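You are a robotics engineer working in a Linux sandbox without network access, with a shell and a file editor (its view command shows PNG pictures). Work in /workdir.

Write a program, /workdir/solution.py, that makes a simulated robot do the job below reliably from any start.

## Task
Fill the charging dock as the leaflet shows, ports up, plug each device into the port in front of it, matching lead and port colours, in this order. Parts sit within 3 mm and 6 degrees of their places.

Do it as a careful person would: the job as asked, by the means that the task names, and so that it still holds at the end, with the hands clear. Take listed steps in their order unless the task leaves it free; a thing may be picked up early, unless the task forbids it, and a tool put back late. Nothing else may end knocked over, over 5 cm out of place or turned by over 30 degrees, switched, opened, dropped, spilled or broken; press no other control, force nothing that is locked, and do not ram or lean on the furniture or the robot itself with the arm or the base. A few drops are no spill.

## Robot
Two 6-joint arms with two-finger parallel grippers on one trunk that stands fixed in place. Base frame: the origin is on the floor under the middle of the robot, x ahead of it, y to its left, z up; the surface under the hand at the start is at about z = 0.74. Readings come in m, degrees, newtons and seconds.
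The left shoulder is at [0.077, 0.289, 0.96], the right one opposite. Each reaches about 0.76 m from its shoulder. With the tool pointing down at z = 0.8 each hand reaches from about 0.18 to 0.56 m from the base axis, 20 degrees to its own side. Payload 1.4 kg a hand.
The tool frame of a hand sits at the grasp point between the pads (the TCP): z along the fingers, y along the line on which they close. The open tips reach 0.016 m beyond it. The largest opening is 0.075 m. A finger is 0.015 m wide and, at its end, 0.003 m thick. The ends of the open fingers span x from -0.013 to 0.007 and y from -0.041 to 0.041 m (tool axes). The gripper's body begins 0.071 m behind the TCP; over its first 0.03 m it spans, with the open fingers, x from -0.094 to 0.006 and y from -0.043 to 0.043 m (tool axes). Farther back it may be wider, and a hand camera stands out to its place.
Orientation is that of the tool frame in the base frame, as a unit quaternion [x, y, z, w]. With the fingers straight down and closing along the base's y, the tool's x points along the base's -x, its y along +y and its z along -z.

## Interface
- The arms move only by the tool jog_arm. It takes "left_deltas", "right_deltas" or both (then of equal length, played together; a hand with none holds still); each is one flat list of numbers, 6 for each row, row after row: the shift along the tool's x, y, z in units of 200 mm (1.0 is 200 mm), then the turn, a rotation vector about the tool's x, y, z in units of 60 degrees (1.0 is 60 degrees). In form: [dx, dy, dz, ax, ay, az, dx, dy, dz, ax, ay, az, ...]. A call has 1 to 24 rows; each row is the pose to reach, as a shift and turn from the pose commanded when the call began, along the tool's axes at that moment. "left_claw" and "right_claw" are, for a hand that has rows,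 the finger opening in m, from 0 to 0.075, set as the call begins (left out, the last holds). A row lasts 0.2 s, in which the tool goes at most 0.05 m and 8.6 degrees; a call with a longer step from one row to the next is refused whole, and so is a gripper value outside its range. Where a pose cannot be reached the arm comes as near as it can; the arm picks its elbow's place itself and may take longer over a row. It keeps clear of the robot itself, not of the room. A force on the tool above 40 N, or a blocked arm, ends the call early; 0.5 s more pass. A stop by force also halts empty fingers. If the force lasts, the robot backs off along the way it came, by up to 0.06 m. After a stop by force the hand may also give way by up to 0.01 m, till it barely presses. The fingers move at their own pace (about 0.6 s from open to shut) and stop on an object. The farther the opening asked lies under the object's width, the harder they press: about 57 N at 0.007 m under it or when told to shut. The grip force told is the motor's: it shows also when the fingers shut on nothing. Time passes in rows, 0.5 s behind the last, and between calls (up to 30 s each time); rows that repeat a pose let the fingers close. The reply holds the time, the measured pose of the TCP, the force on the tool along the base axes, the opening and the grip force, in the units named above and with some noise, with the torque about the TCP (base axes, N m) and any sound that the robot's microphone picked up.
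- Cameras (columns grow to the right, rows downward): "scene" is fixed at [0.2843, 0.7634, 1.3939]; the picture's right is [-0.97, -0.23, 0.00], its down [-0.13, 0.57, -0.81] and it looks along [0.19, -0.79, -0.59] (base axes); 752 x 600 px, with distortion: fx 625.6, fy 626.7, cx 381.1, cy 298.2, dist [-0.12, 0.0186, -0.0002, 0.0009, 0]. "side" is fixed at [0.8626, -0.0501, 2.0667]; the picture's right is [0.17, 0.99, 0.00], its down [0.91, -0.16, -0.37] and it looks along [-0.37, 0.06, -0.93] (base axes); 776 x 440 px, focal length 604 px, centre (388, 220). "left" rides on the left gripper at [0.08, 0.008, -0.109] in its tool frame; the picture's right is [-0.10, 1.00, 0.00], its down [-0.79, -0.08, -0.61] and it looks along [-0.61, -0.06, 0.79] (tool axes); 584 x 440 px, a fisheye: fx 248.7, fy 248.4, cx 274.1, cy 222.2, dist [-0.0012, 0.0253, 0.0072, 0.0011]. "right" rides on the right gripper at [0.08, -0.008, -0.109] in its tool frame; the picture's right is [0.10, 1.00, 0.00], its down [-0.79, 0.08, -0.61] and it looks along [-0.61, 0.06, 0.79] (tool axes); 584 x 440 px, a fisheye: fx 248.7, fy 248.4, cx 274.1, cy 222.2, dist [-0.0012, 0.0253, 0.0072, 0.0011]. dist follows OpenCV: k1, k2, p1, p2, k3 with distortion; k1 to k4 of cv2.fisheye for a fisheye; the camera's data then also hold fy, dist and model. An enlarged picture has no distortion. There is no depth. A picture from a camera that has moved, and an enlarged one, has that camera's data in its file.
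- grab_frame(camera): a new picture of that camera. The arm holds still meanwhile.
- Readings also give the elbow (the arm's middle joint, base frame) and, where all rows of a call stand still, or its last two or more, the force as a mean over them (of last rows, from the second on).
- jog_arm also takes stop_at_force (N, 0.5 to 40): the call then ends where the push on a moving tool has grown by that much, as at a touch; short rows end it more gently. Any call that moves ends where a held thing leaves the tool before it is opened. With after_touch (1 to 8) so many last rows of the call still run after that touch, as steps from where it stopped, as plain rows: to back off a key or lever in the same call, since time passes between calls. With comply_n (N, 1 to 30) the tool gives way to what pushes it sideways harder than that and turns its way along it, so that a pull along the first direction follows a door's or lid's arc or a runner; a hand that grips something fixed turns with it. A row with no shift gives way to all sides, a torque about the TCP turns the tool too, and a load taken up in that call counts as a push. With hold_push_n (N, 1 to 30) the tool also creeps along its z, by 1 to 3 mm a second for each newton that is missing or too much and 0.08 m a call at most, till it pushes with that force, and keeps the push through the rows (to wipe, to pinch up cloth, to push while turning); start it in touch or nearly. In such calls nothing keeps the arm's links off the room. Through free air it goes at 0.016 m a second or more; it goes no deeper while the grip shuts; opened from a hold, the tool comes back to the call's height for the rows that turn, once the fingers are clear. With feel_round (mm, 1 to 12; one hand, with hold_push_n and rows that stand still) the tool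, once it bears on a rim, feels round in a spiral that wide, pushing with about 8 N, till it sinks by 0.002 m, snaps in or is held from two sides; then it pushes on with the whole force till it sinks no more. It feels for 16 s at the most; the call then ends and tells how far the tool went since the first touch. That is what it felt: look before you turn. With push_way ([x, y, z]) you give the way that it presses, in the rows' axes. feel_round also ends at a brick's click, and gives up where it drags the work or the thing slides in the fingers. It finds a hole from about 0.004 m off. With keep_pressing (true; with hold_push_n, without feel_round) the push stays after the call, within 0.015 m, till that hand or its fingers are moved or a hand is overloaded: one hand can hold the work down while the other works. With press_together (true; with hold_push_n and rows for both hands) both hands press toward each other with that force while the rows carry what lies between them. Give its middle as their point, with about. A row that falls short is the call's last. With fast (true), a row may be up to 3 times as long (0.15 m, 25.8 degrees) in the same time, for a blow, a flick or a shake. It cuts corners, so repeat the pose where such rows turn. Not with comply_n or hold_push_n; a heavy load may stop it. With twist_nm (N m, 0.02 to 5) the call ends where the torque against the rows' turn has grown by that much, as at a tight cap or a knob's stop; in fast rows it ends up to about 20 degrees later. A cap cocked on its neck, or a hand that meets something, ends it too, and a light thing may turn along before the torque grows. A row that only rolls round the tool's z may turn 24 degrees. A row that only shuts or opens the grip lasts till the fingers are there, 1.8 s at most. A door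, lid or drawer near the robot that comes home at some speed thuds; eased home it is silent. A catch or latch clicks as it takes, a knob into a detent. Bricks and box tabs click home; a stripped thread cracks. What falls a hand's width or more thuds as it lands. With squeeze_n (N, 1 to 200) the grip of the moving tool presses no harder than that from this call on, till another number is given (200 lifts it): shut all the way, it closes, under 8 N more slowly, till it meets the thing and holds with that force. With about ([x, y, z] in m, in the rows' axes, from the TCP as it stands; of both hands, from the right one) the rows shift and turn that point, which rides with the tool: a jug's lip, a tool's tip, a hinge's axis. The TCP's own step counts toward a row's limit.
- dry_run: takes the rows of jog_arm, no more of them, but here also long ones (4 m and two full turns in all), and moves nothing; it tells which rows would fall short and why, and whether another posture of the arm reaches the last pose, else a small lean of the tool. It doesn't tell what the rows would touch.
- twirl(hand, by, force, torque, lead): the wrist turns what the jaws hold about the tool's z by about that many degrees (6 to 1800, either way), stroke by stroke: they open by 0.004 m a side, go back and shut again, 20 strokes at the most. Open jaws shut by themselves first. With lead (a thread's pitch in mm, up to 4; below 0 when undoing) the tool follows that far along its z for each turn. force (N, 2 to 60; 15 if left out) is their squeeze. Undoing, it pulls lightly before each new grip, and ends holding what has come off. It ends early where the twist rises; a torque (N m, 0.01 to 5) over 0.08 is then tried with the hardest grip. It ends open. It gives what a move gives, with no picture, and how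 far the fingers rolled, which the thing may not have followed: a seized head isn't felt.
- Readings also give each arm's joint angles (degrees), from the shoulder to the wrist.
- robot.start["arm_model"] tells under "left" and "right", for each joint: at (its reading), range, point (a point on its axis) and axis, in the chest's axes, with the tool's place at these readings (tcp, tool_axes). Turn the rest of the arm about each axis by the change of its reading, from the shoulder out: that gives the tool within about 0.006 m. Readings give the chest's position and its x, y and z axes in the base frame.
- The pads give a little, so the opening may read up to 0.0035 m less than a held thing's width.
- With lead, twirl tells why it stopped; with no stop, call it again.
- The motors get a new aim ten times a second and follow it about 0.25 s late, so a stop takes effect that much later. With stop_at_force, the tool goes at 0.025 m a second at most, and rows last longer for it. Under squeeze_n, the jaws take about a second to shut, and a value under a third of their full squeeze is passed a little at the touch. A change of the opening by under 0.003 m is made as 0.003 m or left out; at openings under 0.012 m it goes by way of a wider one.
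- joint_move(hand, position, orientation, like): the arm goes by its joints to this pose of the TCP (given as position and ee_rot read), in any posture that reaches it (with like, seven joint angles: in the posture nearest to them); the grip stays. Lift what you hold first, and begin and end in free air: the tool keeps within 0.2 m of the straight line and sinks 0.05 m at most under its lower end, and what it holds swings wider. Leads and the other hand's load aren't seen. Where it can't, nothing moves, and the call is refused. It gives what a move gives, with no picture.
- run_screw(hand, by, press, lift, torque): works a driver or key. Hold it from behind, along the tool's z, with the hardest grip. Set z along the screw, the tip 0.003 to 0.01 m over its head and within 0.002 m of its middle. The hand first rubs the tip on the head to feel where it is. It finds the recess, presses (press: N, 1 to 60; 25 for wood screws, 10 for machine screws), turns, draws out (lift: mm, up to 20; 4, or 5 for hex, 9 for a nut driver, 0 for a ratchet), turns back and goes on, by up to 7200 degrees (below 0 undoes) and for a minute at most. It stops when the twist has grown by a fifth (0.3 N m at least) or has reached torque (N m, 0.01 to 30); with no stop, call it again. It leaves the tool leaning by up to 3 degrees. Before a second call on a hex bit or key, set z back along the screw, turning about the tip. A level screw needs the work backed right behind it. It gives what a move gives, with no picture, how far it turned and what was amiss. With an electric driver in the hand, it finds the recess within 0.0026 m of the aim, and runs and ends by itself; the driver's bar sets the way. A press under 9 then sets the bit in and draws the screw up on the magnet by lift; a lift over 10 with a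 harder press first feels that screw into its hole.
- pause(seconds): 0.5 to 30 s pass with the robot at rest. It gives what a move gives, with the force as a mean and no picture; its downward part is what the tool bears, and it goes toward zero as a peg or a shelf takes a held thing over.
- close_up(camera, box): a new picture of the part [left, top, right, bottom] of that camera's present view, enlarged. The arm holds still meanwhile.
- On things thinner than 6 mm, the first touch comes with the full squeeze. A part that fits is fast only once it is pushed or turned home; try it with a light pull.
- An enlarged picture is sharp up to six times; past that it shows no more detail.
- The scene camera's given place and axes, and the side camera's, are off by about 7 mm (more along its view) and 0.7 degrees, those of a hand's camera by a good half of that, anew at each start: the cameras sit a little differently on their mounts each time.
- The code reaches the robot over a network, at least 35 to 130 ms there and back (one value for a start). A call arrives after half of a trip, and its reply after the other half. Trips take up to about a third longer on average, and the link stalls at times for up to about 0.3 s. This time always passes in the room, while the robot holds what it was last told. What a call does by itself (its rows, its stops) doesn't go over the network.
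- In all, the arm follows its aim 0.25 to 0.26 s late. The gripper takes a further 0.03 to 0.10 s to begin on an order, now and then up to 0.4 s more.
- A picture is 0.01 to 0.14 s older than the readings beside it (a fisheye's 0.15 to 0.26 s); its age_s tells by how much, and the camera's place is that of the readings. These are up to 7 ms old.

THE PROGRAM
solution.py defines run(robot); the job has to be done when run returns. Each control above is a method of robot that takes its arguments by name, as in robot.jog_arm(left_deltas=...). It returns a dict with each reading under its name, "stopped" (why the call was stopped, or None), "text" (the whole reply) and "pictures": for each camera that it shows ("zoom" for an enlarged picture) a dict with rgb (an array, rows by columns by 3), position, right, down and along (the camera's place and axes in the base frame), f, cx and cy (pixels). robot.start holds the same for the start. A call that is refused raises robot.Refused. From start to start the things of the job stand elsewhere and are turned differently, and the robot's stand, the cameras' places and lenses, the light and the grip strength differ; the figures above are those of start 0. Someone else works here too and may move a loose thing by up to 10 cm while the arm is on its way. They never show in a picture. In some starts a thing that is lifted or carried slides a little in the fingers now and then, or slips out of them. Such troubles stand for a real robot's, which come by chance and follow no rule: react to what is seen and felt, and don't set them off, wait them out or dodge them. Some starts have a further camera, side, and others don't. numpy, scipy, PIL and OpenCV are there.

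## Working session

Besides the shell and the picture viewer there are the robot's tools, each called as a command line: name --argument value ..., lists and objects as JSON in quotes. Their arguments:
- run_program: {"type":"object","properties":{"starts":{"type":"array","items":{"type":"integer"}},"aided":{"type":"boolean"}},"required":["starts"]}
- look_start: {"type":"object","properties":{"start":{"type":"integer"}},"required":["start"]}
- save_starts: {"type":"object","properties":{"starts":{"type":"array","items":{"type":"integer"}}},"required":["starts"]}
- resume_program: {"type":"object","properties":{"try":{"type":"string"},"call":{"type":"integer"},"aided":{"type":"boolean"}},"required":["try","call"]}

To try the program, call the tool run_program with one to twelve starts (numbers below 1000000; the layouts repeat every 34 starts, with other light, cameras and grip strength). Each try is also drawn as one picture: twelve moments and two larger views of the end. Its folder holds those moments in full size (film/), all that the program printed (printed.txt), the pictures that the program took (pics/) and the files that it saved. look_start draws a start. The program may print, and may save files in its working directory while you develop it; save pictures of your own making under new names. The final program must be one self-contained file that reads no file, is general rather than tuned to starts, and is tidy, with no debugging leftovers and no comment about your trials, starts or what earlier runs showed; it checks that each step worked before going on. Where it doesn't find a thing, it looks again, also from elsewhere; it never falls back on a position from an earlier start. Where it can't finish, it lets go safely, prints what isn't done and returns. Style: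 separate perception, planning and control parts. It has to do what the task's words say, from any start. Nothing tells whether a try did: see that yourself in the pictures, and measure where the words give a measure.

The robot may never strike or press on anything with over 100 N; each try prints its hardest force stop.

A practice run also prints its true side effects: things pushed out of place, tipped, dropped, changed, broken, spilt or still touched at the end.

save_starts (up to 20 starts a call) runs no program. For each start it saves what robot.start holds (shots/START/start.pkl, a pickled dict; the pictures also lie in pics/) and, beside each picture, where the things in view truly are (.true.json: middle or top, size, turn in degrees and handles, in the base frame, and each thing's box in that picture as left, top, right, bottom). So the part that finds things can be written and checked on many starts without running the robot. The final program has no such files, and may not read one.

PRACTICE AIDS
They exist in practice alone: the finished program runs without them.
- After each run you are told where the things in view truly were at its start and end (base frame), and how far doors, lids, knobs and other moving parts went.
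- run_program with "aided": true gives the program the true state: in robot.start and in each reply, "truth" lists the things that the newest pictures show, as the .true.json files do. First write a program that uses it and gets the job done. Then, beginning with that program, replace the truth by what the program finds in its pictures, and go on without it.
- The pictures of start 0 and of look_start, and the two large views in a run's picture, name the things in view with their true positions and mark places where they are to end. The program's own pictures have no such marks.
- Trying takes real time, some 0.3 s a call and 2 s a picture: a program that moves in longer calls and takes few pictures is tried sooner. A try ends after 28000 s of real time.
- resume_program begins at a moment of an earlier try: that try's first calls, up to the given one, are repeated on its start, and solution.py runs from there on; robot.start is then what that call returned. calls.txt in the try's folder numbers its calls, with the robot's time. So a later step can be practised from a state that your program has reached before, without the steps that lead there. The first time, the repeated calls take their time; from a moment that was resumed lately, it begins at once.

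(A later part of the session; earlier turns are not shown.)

```bash
cd /workdir; wc src/*.py; cat src/00_head.py src/10_parts.py
```

```text
   174    710   5936 src/00_head.py
   139    750   5734 src/10_parts.py
   292   1779  14686 src/20_view.py
    55    351   2648 src/30_dock.py
    15    108    810 src/32_fingers.py
   136    980   7908 src/34_search.py
    93    656   4981 src/36_fit.py
    81    633   4845 src/38_leads.py
   292   1383  11533 src/40_scene.py
    88    562   4874 src/50_kin.py
    93    507   4530 src/52_calib.py
   169   1113   9367 src/54_plan.py
   225   1646  13419 src/56_grip.py
   134   1137   8607 src/58_places.py
   169    849   8431 src/70_arm.py
   474   3096  28259 src/72_eyes.py
   422   2365  20805 src/80_hands.py
   261   1285  13365 src/90_job.py
  3312  19910 170738 total
"""Fill the charging dock as its leaflet shows and plug every device in."""
import contextlib
from dataclasses import dataclass, replace
import itertools
import time

import cv2
import numpy as np
from scipy import ndimage
from scipy.sparse.csgraph import dijkstra
from scipy.spatial import ConvexHull
from scipy.spatial.transform import Rotation

MM = 0.001
TABLE_Z = 0.74
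X, Y, Z = np.eye(3)


class Setback(Exception):
    """A step did not go as planned; the job takes stock and tries again."""


# ======================================================================
# Geometry. A frame is a 4 x 4 matrix; most helpers also take stacks of them.
# ======================================================================

def unit(v):
    v = np.asarray(v, float)
    return v / np.maximum(np.linalg.norm(v, axis=-1, keepdims=True), 1e-12)


def dot(a, b):
    return np.sum(a * b, axis=-1)


def cross_matrix(vector):
    return np.cross(np.eye(3), np.asarray(vector, float)[..., None, :])


def spin(vector):
    """Rotation matrix of a rotation vector in radians."""
    angle, cross = np.linalg.norm(vector, axis=-1)[..., None, None] / np.pi, cross_matrix(vector)
    return np.eye(3) + np.sinc(angle) * cross + 0.5 * np.sinc(angle / 2) ** 2 * cross @ cross


def turn(axis, degrees):
    return spin(np.radians(degrees)[..., None] * np.asarray(axis, float))


def pose(position=(0, 0, 0), rotation=np.eye(3)):
    frame = np.zeros(np.broadcast_shapes(np.shape(position)[:-1], np.shape(rotation)[:-2]) + (4, 4))
    frame[..., :3, :3], frame[..., :3, 3], frame[..., 3, 3] = rotation, position, 1
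    return frame


def inverse(frame):
    return np.linalg.inv(frame)


def apply(frame, points):
    """Points carried by one frame; a stack of frames gives a stack of point sets."""
    shift = frame[:3, 3] if frame.ndim == 2 else frame[..., None, :3, 3]
    return np.asarray(points, float) @ frame[..., :3, :3].swapaxes(-1, -2) + shift


def shifted(frame, shift):
    """The frame moved along the axes that it is given in."""
    return pose(frame[..., :3, 3] + shift, frame[..., :3, :3])


def nudged(frame, step):
    """The frame shifted and turned about its own axes by a 6-vector."""
    return frame @ pose(step[..., :3], spin(step[..., 3:]))


def gap(frame, other):
    """The 6-vector that nudges one frame onto the other."""
    relative = inverse(frame) @ other
    return np.concatenate([relative[..., :3, 3], Rotation.from_matrix(relative[..., :3, :3]).as_rotvec()], -1)


def apart(frame, other):
    """Distance in metres and angle in degrees between two frames."""
    step = gap(frame, other)
    return np.linalg.norm(step[..., :3], axis=-1), np.degrees(np.linalg.norm(step[..., 3:], axis=-1))


def adjoint(frame):
    """Carries a 6-vector from a frame's own axes to the axes that the frame is given in."""
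    rotation = frame[:3, :3]
    return np.block([[rotation, cross_matrix(frame[:3, 3]) @ rotation], [np.zeros((3, 3)), rotation]])


def line(start, goal, step=10 * MM, degrees=4.0):
    """Frames on the straight way from one frame to another, without the first."""
    distance, angle = apart(start, goal)
    count = int(max(distance / step, angle / degrees)) + 1
    return nudged(start, np.arange(1, count + 1)[:, None] / count * gap(start, goal))


def flat_pose(x, y, z, yaw):
    return pose((x, y, z), turn(Z, yaw))


def yaw_of(frame):
    return heading(frame[:3, 0])


def heading(vector):
    return np.degrees(np.arctan2(vector[..., 1], vector[..., 0]))


def wrap(degrees, period=360.0):
    return (degrees + period / 2) % period - period / 2


def spreads(shift_mm, turn_degrees):
    """Standard deviations of a 6-vector."""
    return np.r_[np.broadcast_to(shift_mm, 3) * MM, np.radians(np.broadcast_to(turn_degrees, 3))]


def lattice(xs, ys, zs):
    return np.array(list(itertools.product(xs, ys, zs)), float)


CUBE = lattice(*[(-0.5, 0.5)] * 3)


class Solid:
    """A convex body, given by its corners and the planes of its faces."""

    def __init__(self, corners, normals, offsets):
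        self.corners, self.normals, self.offsets = corners, normals, offsets

    @staticmethod
    def box(frame, size):
        size = np.asarray(size, float)
        return Solid(CUBE * size, np.vstack([np.eye(3), -np.eye(3)]), np.tile(size / 2, 2)).placed(frame)

    @staticmethod
    def rod(start, end, width):
        along = unit(end - start)
        across = unit(np.cross(along, np.eye(3)[np.abs(along).argmin()]))
        frame = pose((start + end) / 2, np.c_[across, np.cross(along, across), along])
        return Solid.box(frame, (width, width, np.linalg.norm(end - start) + width))

    @staticmethod
    def hull(corners):
        planes = np.unique(ConvexHull(corners).equations.round(6), axis=0)
        return Solid(corners, planes[:, :3], -planes[:, 3])

    def placed(self, frame):
        normals = self.normals @ frame[:3, :3].T
        return Solid(apply(frame, self.corners), normals, self.offsets + normals @ frame[:3, 3])

    def distance(self, points):
        """How far points lie outside a box; below zero inside."""
        heights = points @ self.normals.T - self.offsets
        return np.linalg.norm(np.maximum(heights, 0), axis=-1) + np.minimum(heights.max(-1), 0)

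    def entry(self, eye, points, margin=0.0):
        """At what share of the way from the eye to each point the body, grown by a margin, begins."""
        height = eye @ self.normals.T - self.offsets - margin
        rate = (points - eye) @ self.normals.T
        crossing = -height / np.where(np.abs(rate) < 1e-12, 1e-12, rate)
        enter = np.maximum(np.where(rate < 0, crossing, 0).max(-1), 0)
        return np.where(enter < np.where(rate >= 0, crossing, np.inf).min(-1), enter, np.inf)


def in_sight(eye, points, solids, margin=MM):
    seen = np.ones(points.shape[:-1], bool)
    for solid in solids:
        seen &= solid.entry(eye, points, margin) >= 1
    return seen

# ======================================================================
# The parts, by their own measures
# ======================================================================
# Dock frame: origin in the middle of the top face, x from the ports to the pockets,
# y toward the red port, z up.

DOCK_SIZE = np.array([140, 260, 36]) * MM
DOCK_SOLIDS = [Solid.box(pose(-DOCK_SIZE[2] / 2 * Z), DOCK_SIZE), Solid.box(pose((0, 0, -0.032)), (0.026, 0.306, 0.008))]
ROW_X = 27 * MM
PORT_X = -43 * MM
SLOT_Y = np.array([112, 56, 0, -56, -112]) * MM
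BAY_Y = np.array([84, 28, -28, -84]) * MM
SLOT_SIZE = np.array([56.7, 5.7]) * MM
POCKET_SIZES = np.array([[60.2, 11.3], [59.2, 27.2], [47.2, 18.2], [41.2, 33.2]]) * MM
SLOT_DEPTH, POCKET_DEPTH = 16 * MM, 22 * MM
COLOURS = ("red", "white", "blue", "yellow")
RING_SIZE = np.array([30, 36, 1]) * MM
SOCKET_RIM, SOCKET_HOLE = np.array([(5.2, 11.0), (3.8, 9.7)]) * MM
CORD_RADIUS, LEAD_LENGTH, LEASH = 1.75 * MM, 0.38, 0.26


@dataclass
class Tint:
    """A colour as multiples of the table's red, green and blue, and how far its logarithms stray."""
    ratios: tuple
    hue_spread: float = 0.22
    shade_spread: float = 0.45


TINTS = {
    "table": Tint((1.0, 1.0, 1.0), 0.025), "dock": Tint((0.43, 0.47, 0.58)), "hole": Tint((0.15, 0.16, 0.2)),
    "red": Tint((1.0, 0.38, 0.35), 0.25), "white": Tint((0.98, 1.005, 1.07), 0.033, 0.4),
    "blue": Tint((0.3, 0.62, 1.25), 0.3), "yellow": Tint((1.15, 1.0, 0.38), 0.25),
    "teal": Tint((0.25, 0.5, 0.55), 0.2), "pink": Tint((0.86, 0.64, 0.72), 0.08),
    "grey": Tint((0.66, 0.675, 0.725), 0.04), "black": Tint((0.17, 0.17, 0.17), 0.3, 0.7),
    "wood": Tint((0.84, 0.71, 0.55), 0.06), "finger": Tint((0.3, 0.3, 0.33)),
}


@dataclass
class Block:
    """A box with rounded edges."""
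    centre: np.ndarray
    size: np.ndarray
    rounding: float
    tint: str

    @staticmethod
    def upright(x, y, low, high, rounding, tint):
        """A block on the z axis; measures in millimetres."""
        return Block(np.array([0, 0, low + high]) / 2 * MM, np.array([x, y, high - low]) * MM, rounding * MM, tint)

    def solid(self):
        return Solid.box(pose(self.centre), self.size)


@dataclass(eq=False)
class Shape:
    """A loose part. Its frame sits at the end that goes in first, with the dock's axes when it is in place.

    `cover` are solids that go with it and may hide it.
    """
    name: str
    blocks: list
    has_port: bool = False
    cover: tuple = ()

    @property
    def body(self):
        return self.blocks[0]

    @property
    def size(self):
        return np.r_[self.body.size[:2], self.body.centre[2] + self.body.size[2] / 2]

    @property
    def is_plug(self):
        return len(self.blocks) > 1

    @property
    def tip(self):
        """The length of a plug's metal end."""
        return self.blocks[1].size[2]

    @property
    def marks(self):
        """Points that tell a plug's ends apart, each with 1 where the lead's colour shows and 0 where not."""
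        if not self.is_plug:
            return np.zeros((0, 4))
        behind = [(0, 0, self.size[2] + z * MM, 1) for z in (2.5, 6, 9.5)]
        return np.array(behind + [(0, 0, z * MM, 0) for z in (-4, -2, 3)])

    def solid(self, frame):
        return Solid.box(frame @ pose(self.size[2] / 2 * Z), self.size)

    def skin(self):
        """Points all over the part's edges and faces."""
        points = lattice(*(np.linspace(-0.5, 0.5, int(extent / (9 * MM)) + 2) for extent in self.size))
        return (points[np.abs(points).max(1) == 0.5] + 0.5 * Z) * self.size


DIVIDER = Shape("divider", [Block.upright(55.5, 4.5, 0, 60, 1.3, "grey")])
RACK = Shape("rack", [Block.upright(80, 219, 0, 20.5, 0.3, "wood")])
RACK_SLOTS = pose(lattice([0], np.arange(-88, 93, 36), [5]) * MM)
DEVICES = (
    Shape("phone", [Block.upright(59, 10, 0, 124, 2, "black")], True),
    Shape("big battery pack", [Block.upright(58, 26, 0, 104, 2.5, "white")], True),
    Shape("slim battery pack", [Block.upright(46, 17, 0, 92, 2, "pink")], True),
    Shape("speaker", [Block.upright(40, 32, 0, 80, 2.5, "teal")], True),
)
WIDE_PLUGS = tuple(Shape(f"wide {colour} plug", [Block.upright(9, 16.8, 8.7, 34.4, 1.6, colour),
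                                                 Block.upright(4.5, 12, 0, 8.7, 0.4, "")]) for colour in COLOURS)
NARROW_PLUGS = tuple(Shape(f"narrow {colour} plug", [Block.upright(7.5, 12.9, 6.5, 32.2, 1.3, colour),
                                                     Block.upright(2.7, 8.4, 0, 6.5, 0.4, "")]) for colour in COLOURS)


# The gripper, in the tool frame: a finger's reach toward -x and its thickness at each z, in millimetres.
FINGER_Z, FINGER_BACK, FINGER_THICKNESS = (-71, -62, -12, 15.5), (-94, -85, -31, -5), (28, 28, 7.7, 3)
FINGER_FRONT = 6
WIDE_OPEN = 0.075
PALM = Solid.box(pose((-0.044, 0, -0.086)), (0.1, 0.1, 0.03))
WRIST_SOLIDS = [Solid.box(pose((-0.044, 0, -0.16)), (0.075, 0.075, 0.13)),
                Solid.box(pose((0.05, 0, -0.118)), (0.11, 0.04, 0.035))]
ROBOT_STAND = [Solid.box(pose((0.06, y, 0.9)), (0.15, 0.14, 0.32)) for y in (-0.295, 0.295)]
ROBOT_STAND.append(Solid.box(pose((-0.02, 0, 0.8)), (0.37, 0.9, 0.2)))


def finger_section(z, opening, across=2):
    """Points around both fingers at one depth."""
    xs = np.linspace(np.interp(z, FINGER_Z, FINGER_BACK), FINGER_FRONT, across)
    points = lattice(xs, (0, np.interp(z, FINGER_Z, FINGER_THICKNESS)), [z]) * MM + opening / 2 * Y
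    return points, points * (1, -1, 1)


def gripper_solids(opening):
    sections = [finger_section(z, opening) for z in FINGER_Z]
    return [PALM] + [Solid.hull(np.vstack([section[side] for section in chosen]))
                     for side in (0, 1) for chosen in (sections[:3], sections[2:])]
```

```bash
cd /workdir; cat src/70_arm.py src/80_hands.py
```

```text
# ======================================================================
# Control: one arm
# ======================================================================

ROW_UNITS = np.r_[[0.2] * 3, [np.radians(60)] * 3]


class Arm:
    """Moves one arm to true poses and takes pictures with its camera.

    `offset` is what the calibration was last seen to miss; it fades as the hand goes elsewhere.
    """

    MOST_TRIM, NEGLIGIBLE = spreads(5, 1.5), spreads(0, 0.3)

    def __init__(self, robot, name, chain):
        self.robot, self.name, self.chain = robot, name, chain
        self.lens = View(robot.start["pictures"][name])
        self.calibration = Calibration(chain, inverse(chain.tool) @ self.lens.told)
        self.planner = Planner(chain, self.calibration)
        self.table = self.lens.table
        self.partner, self.heard = None, set()
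        self.take(robot.start)
        self.command = self.reading
        self.load = NO_LOAD
        self.offset, self.trim = np.zeros(6), np.zeros(6)

    def take(self, reply):
        rotation = Rotation.from_quat(reply[f"{self.name}_ee_rot"]).as_matrix()
        self.reading = pose(reply[f"{self.name}_position"], rotation)
        self.opening = float(np.clip(reply[f"{self.name}_width"], 0, WIDE_OPEN))
        self.force, self.squeeze = np.array(reply[f"{self.name}_ft_force"]), reply[f"{self.name}_finger_force"]
        self.angles = np.array(reply[f"{self.name}_joint angles"])[JOINTS]
        self.heard |= {sound for sound in ("snap", "pop") if sound in str(reply.get("heard"))}

    @property
    def tool(self):
        """Where the tool truly is."""
        return nudged(self.calibration.true_tool(self.reading), self.offset)

    @property
    def aim(self):
        """Where the tool would be if nothing held it back."""
        return nudged(self.calibration.true_tool(self.command), self.offset)

    def solids(self):
        return self.planner.solids(self.tool, self.opening)

    def play(self, tools, rest=1, claw=None, **options):
        """Runs through true poses, one a row, and never stretches the arm fully."""
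        tools = np.concatenate([tools] + [tools[-1:]] * rest) @ inverse(nudged(np.eye(4), self.offset))
        if claw is not None:
            options[f"{self.name}_claw"] = float(np.clip(claw, 0, WIDE_OPEN))
        return self.jog(self.chain.drawn_in(self.calibration.reading_for(tools), 1.5 * MM), **options)

    def jog(self, readings, **options):
        """Runs through poses as the motors read them. Tells whether it got to the end; a hard knock is a setback."""
        for rows in np.array_split(readings, -(-len(readings) // 24)):
            deltas = (gap(self.command, rows) / ROW_UNITS).ravel().tolist()
            try:
                reply = self.robot.jog_arm(**{f"{self.name}_deltas": deltas}, **options)
            except self.robot.Refused as refusal:
                raise Setback(f"the {self.name} arm refused a move: {refusal}") from None
            self.take(reply)
            self.command = rows[-1]
            if reply["stopped"] or "out of reach" in reply["text"]:
                self.command = self.reading
                if reply["stopped"] and "as much as was asked" in reply["stopped"]:
                    return False
                raise Setback(f"the {self.name} arm was stopped: {reply['stopped'] or 'out of reach'}")
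        return True

    def slide(self, tool, step=12 * MM, **options):
        """Goes straight to a pose."""
        return self.play(line(self.aim, tool, step), **options)

    def bend_elbow(self):
        """Bends the elbow the right way again if it has gone past straight."""
        if self.angles[2] < self.chain.zero[2] + 2:
            bends = np.linspace(0, self.chain.zero[2] + 16 - self.angles[2], 16)
            tools = self.chain.forward(self.angles + np.c_[bends] * (0, -0.55, 1, 0, 0, 0))
            self.jog(tools @ inverse(tools[0]) @ self.reading)

    def travel(self, tool, solids, pace=1.0):
        """Goes to a pose by a free way."""
        self.bend_elbow()
        corners = self.planner.route(self.aim, tool, solids + self.partner.solids(), self.opening, self.load)
        legs = [self.planner.sweep(a, b, pace * 42 * MM, pace * 7.5) for a, b in zip(corners, corners[1:])]
        rows = np.concatenate([np.concatenate([leg, leg[-1:]]) for leg in legs])
        distances, angles = apart(self.aim, rows)
        offsets = np.minimum.accumulate(np.exp(-(distances / 0.12) ** 2 - (angles / 45) ** 2))[:, None] * self.offset
        self.offset, self.trim = offsets[-1], np.zeros(6)
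        self.play(nudged(rows, self.offset - offsets))
        self.catch_up(tool)

    def catch_up(self, tool, most_lag=4 * MM, most_degrees=0.8):
        """Goes on to the pose last aimed at if the arm rests far off it, as it does after a stop."""
        distance, angle = apart(self.command, self.reading)
        if distance > most_lag or angle > most_degrees:
            self.command = self.reading
            self.slide(tool)

    def settle(self, tool, swing_degrees=1.0):
        """Goes to a pose close by, rocks the joints' friction off there and makes up for any sag."""
        rocking = ((-1) ** np.arange(9) * np.linspace(1, 0, 9))[:, None] * spreads(0, swing_degrees)
        for _ in range(2):
            self.play(np.concatenate([line(self.aim, tool, 6 * MM), nudged(tool, rocking)]), rest=0)
            lag = gap(self.command, self.reading)
            if np.all(np.abs(lag) < spreads(1.5, 0.5)):
                return
            trim = np.clip(self.trim + 0.8 * lag, -self.MOST_TRIM, self.MOST_TRIM)
            self.command, self.trim = nudged(self.command, trim - self.trim), trim

    def make_up(self, point=np.eye(4), share=1.0):
        """Adds to the coming moves a share of what a frame on the hand lags behind its aim, but for the last bit of its turn."""
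        lag = gap(self.command @ point, self.reading @ point)
        lag -= np.clip(lag, -self.NEGLIGIBLE, self.NEGLIGIBLE)
        self.command = nudged(self.command @ point, lag * share) @ inverse(point)

    def set_fingers(self, opening, **options):
        self.play(self.aim[None], rest=3, claw=opening, **options)

    def reopen(self, opening, solids):
        """Changes the opening of empty fingers, first rising till they have the room."""
        if abs(opening - self.opening) > 3 * MM:
            tools = shifted(self.aim, lattice((0, -0.03), [0], (0, 0.025, 0.05, 0.09)))
            room = np.min([self.planner.clearance(tools, solids, width) for width in np.linspace(self.opening, opening, 7)], 0)
            best = np.where(self.planner.slack(tools) > 2, np.minimum(room, 7 * MM), -1).argmax()
            if best:
                self.travel(tools[best], solids)
            self.set_fingers(opening)

    def rise(self, solids):
        """Goes up, and a little back if it must, till the hand is well clear."""
        tools = shifted(self.aim, lattice((0, -0.03), [0], np.arange(0, 0.17, 0.02)))
        room = np.minimum(self.planner.clearance(tools, solids, self.opening, self.load), Planner.MARGIN)
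        best = np.where(self.planner.slack(tools) > 2, room, -1).argmax()
        if best:
            self.slide(tools[best], 20 * MM)

    def placed(self, view):
        view.frame = self.tool @ self.calibration.mount
        view.blockers = [solid.placed(self.tool) for solid in gripper_solids(self.opening)] + self.partner.solids()
        return view

    def posed(self, picture):
        view = View(picture, self.table)
        self.reading = view.told @ inverse(self.calibration.nominal_mount)
        return self.placed(view)

    def ready(self):
        """The camera as it is now, for telling what it would see."""
        return self.placed(self.lens)

    def trust(self, view):
        """Takes the hand's pose from a view of its camera that has been set right."""
        self.offset = gap(self.calibration.true_tool(self.reading), view.frame @ inverse(self.calibration.mount))
        self.placed(view)

    def glance(self):
        """A wide picture."""
        return self.posed(self.robot.grab_frame(camera=self.name)["pictures"][self.name])

    def look(self, points, margin=6):
        """A close picture of some points, as far as the camera covers them."""
        box = self.ready().box_around(points, margin)
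        return self.posed(self.robot.close_up(camera=self.name, box=box)["pictures"]["zoom"])


# ======================================================================
# Control: picking up and putting in
# ======================================================================

TAPS = np.vstack([np.zeros(3), turn(Z, np.array([180, 60, 300, 0, 120, 240])) @ X])
SWAY = np.c_[np.interp(range(19), (-1, 2, 9, 18), (0, 1, 1, 0))] * (turn(Z, 45.0 * np.arange(19)) @ X)
SOCKET_STROKES = [(-22 * MM * way, 9 * MM * way) for way in (X, -X, Y, unit(X - Y))]
PORT_STROKES = [(-30 * MM * way, 45 * MM * way) for way in (-Y, Y, -0.5 * X, 0.5 * X, -Y)]
PRESSES = (5, 0), (10, 0), (10, 3.5), (15, 0), (20, 0), (13, 5), (24, 0), (28, 0), (18, 6), (32, 0), (36, 0)


@dataclass
class Hold:
    """A part in a hand, with the `opening` that the fingers read when the grip was last checked.

    The grip is `sure` once it has been seen from two sides, and `clarity` is how well the part's place showed at the last look.
    A plug may be `caught_in` a socket that it was pressed onto.
    """
    arm: Arm
    part: Part
    grip: Grip
    opening: float
    sure: bool = False
    clarity: float = 0.0
    caught_in: Place = None
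    setbacks: int = 0
    watched_from: tuple = ()

    @property
    def frame(self):
        """Where the part is."""
        return self.arm.tool @ inverse(self.grip.tool)

    @property
    def has_turned(self):
        return abs(self.arm.opening - self.opening) > (1.2 if self.part.shape.is_plug else 3.7) * MM

    def seen_at(self, frame):
        self.grip = Grip(inverse(frame) @ self.arm.tool, self.grip.width)
        self.arm.load = replace(self.arm.load, points=apply(inverse(self.grip.tool), self.part.shape.skin()))

    def bearing(self, frame, forces):
        """The aims at which the part stays at a pose and pushes with each of some forces."""
        return self.arm.chain.bearing(frame @ self.grip.tool, frame[:3, 3], forces)


class Hands:
    """Moves one part at a time, and checks each step by sight and by the arm's readings."""

    def __init__(self, scene, eyes):
        self.scene, self.eyes, self.hold = scene, eyes, None

    def seize(self, arm, part, grip, play):
        """Closes the fingers on a part. Tells False if a close look shows that it needs another grip."""
        self.eyes.call(arm)
        above = lambda height: shifted(part.grip_frame @ grip.tool, height * way_out(part.frame, part.grip_frame @ grip.tool))
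        arm.reopen(grip.opening(play), self.scene.obstacles())
        arm.travel(above(STAND_OFF), self.scene.obstacles())
        planned = part.grip_frame
        seen = self.eyes.measure(arm, part)
        if not seen:
            self.eyes.insist(part)
        distance, angle = apart(planned, part.grip_frame)
        if distance > 8 * MM or angle > 8 or arm.planner.slack(above(np.c_[[0, 26]] * MM)).min() < 0.5:
            return False
        if not seen:
            self.eyes.call(arm)
            arm.travel(above(STAND_OFF), self.scene.obstacles())
            self.eyes.measure(arm, part)
        arm.slide(above(26 * MM))
        arm.settle(above(0 if part.standing else 4 * MM), 0.6)
        free = arm.force[2]
        for height in () if part.standing else (-3, 0, 2):
            arm.slide(above(height * MM), 2.5 * MM)
            if arm.force[2] < free + 13:
                break
        grip = grip.closed_at(inverse(part.grip_frame) @ arm.tool)
        arm.set_fingers(0.0)
        print("  gripped", arm.opening * 1000, grip.width * 1000, arm.force)
        if part.is_loose_plug:
            grip = grip.rolls(part.shape, arm.opening)[0]
        if abs(arm.opening - grip.width) > 3.7 * MM:
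            self.release(arm, grip.opening(play), part.frame)
            raise Setback(f"the fingers missed the {part.shape.name}")
        self.hold = Hold(arm, part, grip, arm.opening)
        arm.load = Load(apply(inverse(grip.tool), part.shape.skin()))
        return True

    def lift(self):
        arm, part = self.hold.arm, self.hold.part
        if part.shape.is_plug:
            lead = self.scene.lead_of(part)
            lead.stir()
            lead.haunt = lead.port.frame[:3, 3] * (1, 1, 0) + (-0.1, -0.1, TABLE_Z)
            arm.load.tether, arm.load.leash = lead.tether(part), LEASH
        rise = part.depth + 25 * MM
        part.forget()
        arm.slide(shifted(arm.aim, rise * Z), 5 * MM)
        self.examine_hold()

    def check_hold(self):
        """It is a setback if the held part has left the fingers or turned in them."""
        arm, shape = self.hold.arm, self.hold.part.shape
        if arm.opening < 0.6 * MM:
            arm.load, self.hold = NO_LOAD, None
            arm.set_fingers(PINCH_OPENING)
            raise Setback(f"the {shape.name} slipped out")
        if self.hold.has_turned:
            raise Setback(f"the {shape.name} turned in the fingers")

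    def examine_hold(self):
        hold = self.hold
        hold.opening = hold.arm.opening
        self.check_hold()
        if hold.part.shape.is_plug:
            self.eyes.examine(hold)

    def take_stock(self):
        """After a surprise: finds out whether a part is still in the fingers, and how."""
        if self.hold is not None:
            self.hold.setbacks += 1
            self.hold.arm.set_fingers(0.0)
            with contextlib.suppress(Setback):
                self.examine_hold()

    def release(self, arm, opening, frame):
        """Opens the fingers and backs them off a part."""
        arm.set_fingers(opening)
        arm.load, self.hold = NO_LOAD, None
        arm.slide(shifted(arm.aim, STAND_OFF * way_out(frame, arm.aim)), 7 * MM)

    def hover(self, frame):
        """Brings the held part to a little above a pose, from higher up, so that the joints' friction acts one way."""
        arm, tools = self.hold.arm, shifted(frame @ self.hold.grip.tool, np.c_[[15, 15, 13, 11, 9]] * MM * Z)
        arm.play(np.concatenate([line(arm.aim, tools[0], 6 * MM), tools[1:]]))

    def align(self, place, mouth):
        """Looks at the held part above a pose, and again after a big correction. Tells whether its place was seen."""
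        seen = False
        for _ in range(3):
            self.hover(mouth)
            self.check_hold()
            expected = self.hold.frame
            seen = self.eyes.gauge(self.hold, place) or seen
            print("  align", gap(mouth, self.hold.frame) * U)
            if np.all(np.abs(gap(expected, self.hold.frame)) < spreads(4, 3)):
                break
        return seen

    def brush(self, mouth, stroke):
        """Sweeps the held plug's tip low across its port, along as much of a stroke as there is room for, to push any cord off it."""
        hold, arm = self.hold, self.hold.arm
        low, shares = shifted(mouth @ hold.grip.tool, 1.8 * MM * Z), np.linspace(1, 0, 6)

        def farthest(offset):
            tools = shifted(low, np.c_[shares] * offset)
            room = arm.planner.clearance(shifted(tools, 6 * MM * Z), self.scene.solids() + arm.partner.solids(), arm.opening, arm.load)
            return tools[np.argmax((room > 2 * MM) & (arm.planner.slack(tools) > 2) | (shares == 0))]

        start, end = map(farthest, stroke)
        for corner in shifted(start, 13 * MM * Z), shifted(start, 3 * MM * Z), start:
            arm.make_up(inverse(hold.grip.tool), 0.7)
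            arm.slide(corner, 5 * MM)
            print("  brush", gap(mouth, hold.frame) * U, arm.force)
        arm.slide(end, 5 * MM)
        print("  brush", gap(mouth, hold.frame) * U, arm.force)

    def home_in(self, mouth, place=None, stroke=None):
        """Brings the held part to just above a pose in small steps that make up for the arm's lag, with a last look at a place."""
        hold = self.hold
        if stroke is None:
            self.hover(mouth)
        else:
            self.brush(mouth, stroke)
        for distance in (5.8, 4.3, 2.8, 1.8, 0.8, 0.3, 0):
            if distance == 1.8 and place is not None:
                self.eyes.gauge(hold, place)
            if distance < 0.8 and np.abs(gap(mouth, hold.frame)[:2]).max() < 0.55 * MM:
                break
            offset = (1.2 + min(distance, 2.3)) * Z + max(distance - 2.3, 0) * (Z if stroke is None else unit(stroke[1]))
            hold.arm.make_up(inverse(hold.grip.tool), 0.7)
            hold.arm.slide(shifted(mouth @ hold.grip.tool, offset * MM), 6 * MM)
            print("  home", gap(mouth, hold.frame) * U, hold.arm.force)

    def tap_in(self, place, mouth, scatter):
        """Dips the held part into the mouth of its place, each time a little elsewhere, till it goes in."""
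        hold = self.hold
        for aside in TAPS * scatter:
            self.home_in(shifted(mouth, aside), None if aside.any() else place)
            hold.arm.play(shifted(mouth @ hold.grip.tool, aside + np.c_[[1, 0, -1, -2, -3.5, -5, -6]] * MM * Z))
            print("  tap", aside[:2] * 1000, gap(mouth, hold.frame) * U, hold.arm.force)
            if (hold.frame - mouth)[2, 3] < -3.7 * MM:
                return True
        return False

    def set_down(self, frame):
        """Lowers the held part till it bears, then takes the push off. Tells whether it got all the way down."""
        hold, arm = self.hold, self.hold.arm
        home = frame @ hold.grip.tool
        give = (hold.bearing(frame, -Z) @ inverse(hold.grip.tool) - frame)[:3, 3]
        pushing = shifted(home, -np.c_[[2, 4, 5]] * MM * (0.25 * Z + 0.75 * give / give[2]))
        arm.play(np.concatenate([line(arm.aim, home, 2.5 * MM), pushing]))
        print("  down", gap(frame, hold.frame) * U, arm.force)
        height = (hold.frame - frame)[2, 3]
        arm.slide(shifted(home, max(height - MM, -3 * MM) * Z))
        return height < 3.5 * MM

    def push(self, frame, since, newtons, sway=0):
        """Brings the held plug's downward push from one force to another, and then adds a side force that goes round.

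        Tells what is left of the push: nothing if the arm was stopped.
        """
        forces = -np.c_[np.linspace(since, newtons, max(4, int(abs(newtons - since) / 6) + 2))] * Z
        try:
            self.hold.arm.play(self.hold.bearing(frame, np.vstack([forces, forces[-1] + sway * SWAY]) if sway else forces))
        except Setback as setback:
            print("  STOP", setback)
            return 0
        return newtons

    def press_home(self, mouth, frame):
        """Presses the held plug onto its port, harder and harder, and sways it now and then. Tells whether it is heard to snap in."""
        hold, arm = self.hold, self.hold.arm
        entered, pushed = shifted(mouth, -2.5 * MM * Z), 0
        arm.heard.discard("snap")
        arm.slide(entered @ hold.grip.tool, 1.2 * MM)
        print("  dip", gap(frame, hold.frame) * U, arm.force)
        for newtons, sway in PRESSES:
            pushed = self.push(entered, pushed, newtons, sway)
            print("  press", newtons, sway, gap(frame, hold.frame) * U, arm.force, arm.heard)
            missed = (hold.frame - frame)[2, 3] < -(6 + 0.5 * newtons) * MM
            if "snap" in arm.heard or missed or not pushed or np.linalg.norm(arm.force) > 32:
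                break
        if "snap" in arm.heard:
            entered, pushed = frame, self.push(frame, pushed, min(newtons + 3, 20))
        self.push(entered, self.push(entered, pushed, pushed / 2), 0)
        print("  down", gap(frame, hold.frame) * U, arm.force, "snap" in arm.heard)
        return "snap" in arm.heard

    def reseat(self, place):
        """Presses the held plug into a port that it stands in already, and leaves it there."""
        frame = min(place.frame @ HALF_TURNS, key=lambda frame: apart(frame, self.hold.frame)[1])
        self.leave(place, frame, self.press_home(frame @ pose(4 * MM * Z), frame))

    def unplug(self):
        """Pulls the held plug, harder and harder, till it is heard to pop out."""
        hold, frame, pushed = self.hold, self.hold.frame, 0
        for newtons in (10, 17, 24, 31):
            pushed = self.push(frame, pushed, -newtons)
            print("  pull", newtons, gap(frame, hold.frame) * U, hold.arm.force, hold.arm.heard)
            if "pop" in hold.arm.heard:
                hold.arm.heard.discard("pop")
                return self.lift()
        self.push(frame, pushed, 0)
        self.reseat(hold.part.place)
        raise Setback(f"the {hold.part.shape.name} does not come out")

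    def hand_over(self, frame, grip):
        """Holds the plug out at a pose, where the other hand takes it in a grip."""
        hold, giver, taker, obstacles = self.hold, self.hold.arm, self.hold.arm.partner, self.scene.obstacles()
        self.eyes.call(giver)
        taker.reopen(grip.opening(TAKING_PLAY), obstacles)
        giver.travel(frame @ hold.grip.tool, obstacles, pace=0.7)
        self.check_hold()
        frame, tool = hold.frame, taker.planner.toward(frame @ grip.tool, hold.frame @ grip.tool)
        taker.travel(tool @ pose(-STAND_OFF * Z), obstacles)
        for distance in (14 * MM, 0):
            frame = self.eyes.spot(hold, frame)
            tool = taker.planner.toward(tool, frame @ grip.tool)
            taker.settle(tool @ pose(-distance * Z), 0.5)
        grip = grip.closed_at(inverse(frame) @ taker.tool)
        taker.set_fingers(0.0)
        print("  taken", taker.opening * 1000, grip.width * 1000, taker.force)
        if abs(taker.opening - grip.width) > 2.5 * MM:
            self.back_off(taker, grip.opening(TAKING_PLAY))
            raise Setback(f"the {taker.name} hand missed the {hold.part.shape.name}")
        self.hold = Hold(taker, hold.part, grip, taker.opening)
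        taker.load, giver.load = giver.load, NO_LOAD
        self.hold.seen_at(self.hold.frame)
        self.back_off(giver, hold.grip.opening(RELEASE_PLAY))
        self.examine_hold()

    def back_off(self, arm, opening):
        arm.set_fingers(opening)
        arm.slide(arm.aim @ pose(-STAND_OFF * Z), 7 * MM)

    def carry(self, mouth):
        """Takes the held part to above a pose."""
        hold, arm = self.hold, self.hold.arm
        self.eyes.call(arm)
        obstacles = self.scene.obstacles(hold.part)
        above = shifted(mouth @ hold.grip.tool, np.c_[[20, 35, 50, 65]] * MM * Z)
        room = arm.planner.rooms(above, obstacles, arm.opening, arm.load)[:, 0]
        room = np.where(arm.planner.slack(above) > 2, np.minimum(room, Planner.MARGIN), -1)
        arm.travel(above[room.argmax()], obstacles, pace=0.7)
        self.check_hold()

    def plug_in(self, place, mouth, frame):
        """Lines the held plug up and presses it, time after time, till it snaps in. Tells whether it did.

        Later tries brush across the port first, each another way. Only the last three press though the port isn't in plain sight.
        After a press in vain a device may hang on the plug, till its socket is seen again.
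        """
        hold, arm = self.hold, self.hold.arm
        strokes = [None, *(SOCKET_STROKES if place.is_socket else PORT_STROKES)]
        self.eyes.post_watcher(hold, place)
        if not any(self.align(place, shifted(mouth, rise * MM * Z)) for rise in (0, 18)) and not hold.sure:
            return False
        for attempt, stroke in enumerate(strokes):
            self.home_in(mouth, place, None if hold.caught_in else stroke)
            print("  TRY", attempt, hold.sure, round(hold.clarity, 2), hold.caught_in is not None)
            if attempt >= len(strokes) - 3 or hold.caught_in or (hold.clarity > 0.75 and (hold.sure or not place.is_socket)):
                if self.press_home(mouth, frame):
                    return True
                hold.sure, hold.caught_in = False, place if place.is_socket and not hold.has_turned else None
            clear = shifted(mouth @ hold.grip.tool, 12 * MM * Z)
            arm.slide(clear, 5 * MM)
            for _ in range(2):
                arm.catch_up(clear, 6 * MM, 1.8)
            self.eyes.post_watcher(hold, place)
            self.align(place, mouth)
        return False

    def slot_in(self, place, mouth, frame):
        """Lines the held part up and lowers it, time after time, till it gets all the way down. Tells whether it did."""
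        for scatter in np.linspace(0.9, 2.1, 7) * MM:
            self.align(place, mouth)
            if (not place.depth or self.tap_in(place, mouth, scatter)) and self.set_down(frame):
                return True
        return False

    def put(self, place, frame):
        hold, shape, mouth = self.hold, self.hold.part.shape, frame @ pose(place.depth * Z)
        self.carry(mouth)
        if not (self.plug_in if shape.is_plug else self.slot_in)(place, mouth, frame):
            hold.arm.slide(shifted(mouth @ hold.grip.tool, (12 if hold.caught_in else 20) * MM * Z), 5 * MM)
            raise Setback(f"the {shape.name} does not go in")
        self.leave(place, frame, shape.is_plug)

    def leave(self, place, frame, snapped):
        """Lets go of the held part in its place and, unless it has snapped in, looks whether it stays there."""
        hold, part = self.hold, self.hold.part
        part.frame, part.place, part.snapped = frame, place, snapped
        self.release(hold.arm, hold.grip.opening(RELEASE_PLAY), frame)
        if not snapped and not self.eyes.measure(hold.arm, part, 2.0):
            self.eyes.insist(part)
        part.snapped = snapped or (part.shape.is_plug and self.eyes.is_home(part))
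        if part.sits_in(self.scene.pockets):
            part.frame = frame

    def lay_aside(self, frame):
        """Sets the held part on the table by feel. Where it comes to rest has to be seen anew."""
        hold = self.hold
        self.carry(frame)
        hold.arm.slide(shifted(frame @ hold.grip.tool, -4 * MM * Z), 4 * MM)
        self.release(hold.arm, hold.grip.opening(RELEASE_PLAY), frame)

    def let_down(self):
        """Lowers the held part straight down till it touches something, and lets go of it there."""
        hold = self.hold
        with contextlib.suppress(Setback):
            hold.arm.slide(shifted(hold.arm.aim, (TABLE_Z - hold.arm.tool[2, 3]) * Z), 5 * MM, stop_at_force=10)
        self.release(hold.arm, hold.grip.opening(RELEASE_PLAY), hold.frame)

    def nudge(self, arm, plug, grip, way):
        """Tips a device past upright, with the open fingers around its plug, so that its foot slides under it; then eases it back."""
        start, end, middle = shifted(plug.frame @ grip.tool, np.c_[[-5, 18, 1]] * MM * way)
        self.eyes.call(arm)
        arm.reopen(grip.opening(CAGE_PLAY), self.scene.obstacles())
        arm.travel(start @ pose(-STAND_OFF * Z), self.scene.obstacles())
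        arm.slide(start, 7 * MM)
        arm.slide(end, 2.5 * MM)
        arm.slide(middle, 0.8 * MM)
        arm.slide(middle @ pose(-STAND_OFF * Z), 4 * MM)

    def touch_down(self, arm, tool, opening):
        """Sets the fingertips on the table by feel. Tells how far above the pose the arm then aims."""
        self.eyes.call(arm)
        arm.reopen(opening, self.scene.obstacles())
        arm.travel(shifted(tool, STAND_OFF * Z), self.scene.obstacles())
        arm.slide(shifted(tool, 18 * MM * Z), 6 * MM)
        for height in (13, 9):
            arm.make_up()
            arm.slide(shifted(tool, height * MM * Z), 3 * MM)
        free = arm.force[2]
        for height in range(1, -16, -3):
            arm.slide(shifted(tool, height * MM * Z), 3 * MM)
            print("  touch", height, (arm.tool - tool)[:3, 3] * 1000, arm.force, free)
            if arm.force[2] > free + 6:
                break
        return height * MM

    def rake(self, arm, lead, stroke):
        """Draws a cord closer with the shut fingers."""
        height = self.touch_down(arm, stroke[0], 0.0)
        lead.stir()
        arm.play(shifted(stroke, (height + MM) * Z))
        arm.slide(shifted(stroke[-1], STAND_OFF * Z))

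    def tug(self, arm, lead, pinch, lifted, load, laying):
        """Lifts a lead by its cord and lays it down elsewhere."""
        self.touch_down(arm, pinch, PINCH_OPENING)
        lead.stir()
        lead.tugs += 1
        arm.set_fingers(PINCH_WIDTH)
        print("  pinched", arm.opening * 1000, arm.squeeze)
        try:
            arm.slide(shifted(pinch, 0.02 * Z), 5 * MM)
            print("  lifted", arm.opening * 1000, arm.squeeze)
            if arm.squeeze < 3:
                raise Setback(f"the fingers missed the {lead.colour} lead")
            arm.load, lead.haunt = load, lead.waiting_spot - 0.02 * lead.outward
            arm.slide(lifted)
            arm.travel(laying[0], self.scene.obstacles(), pace=0.5)
            arm.play(np.concatenate([laying[[0] * 6], laying]))
            print("  laid", arm.opening * 1000, arm.squeeze)
        finally:
            arm.load = NO_LOAD
            arm.set_fingers(PINCH_OPENING)
            arm.slide(shifted(arm.aim, STAND_OFF * Z))
```

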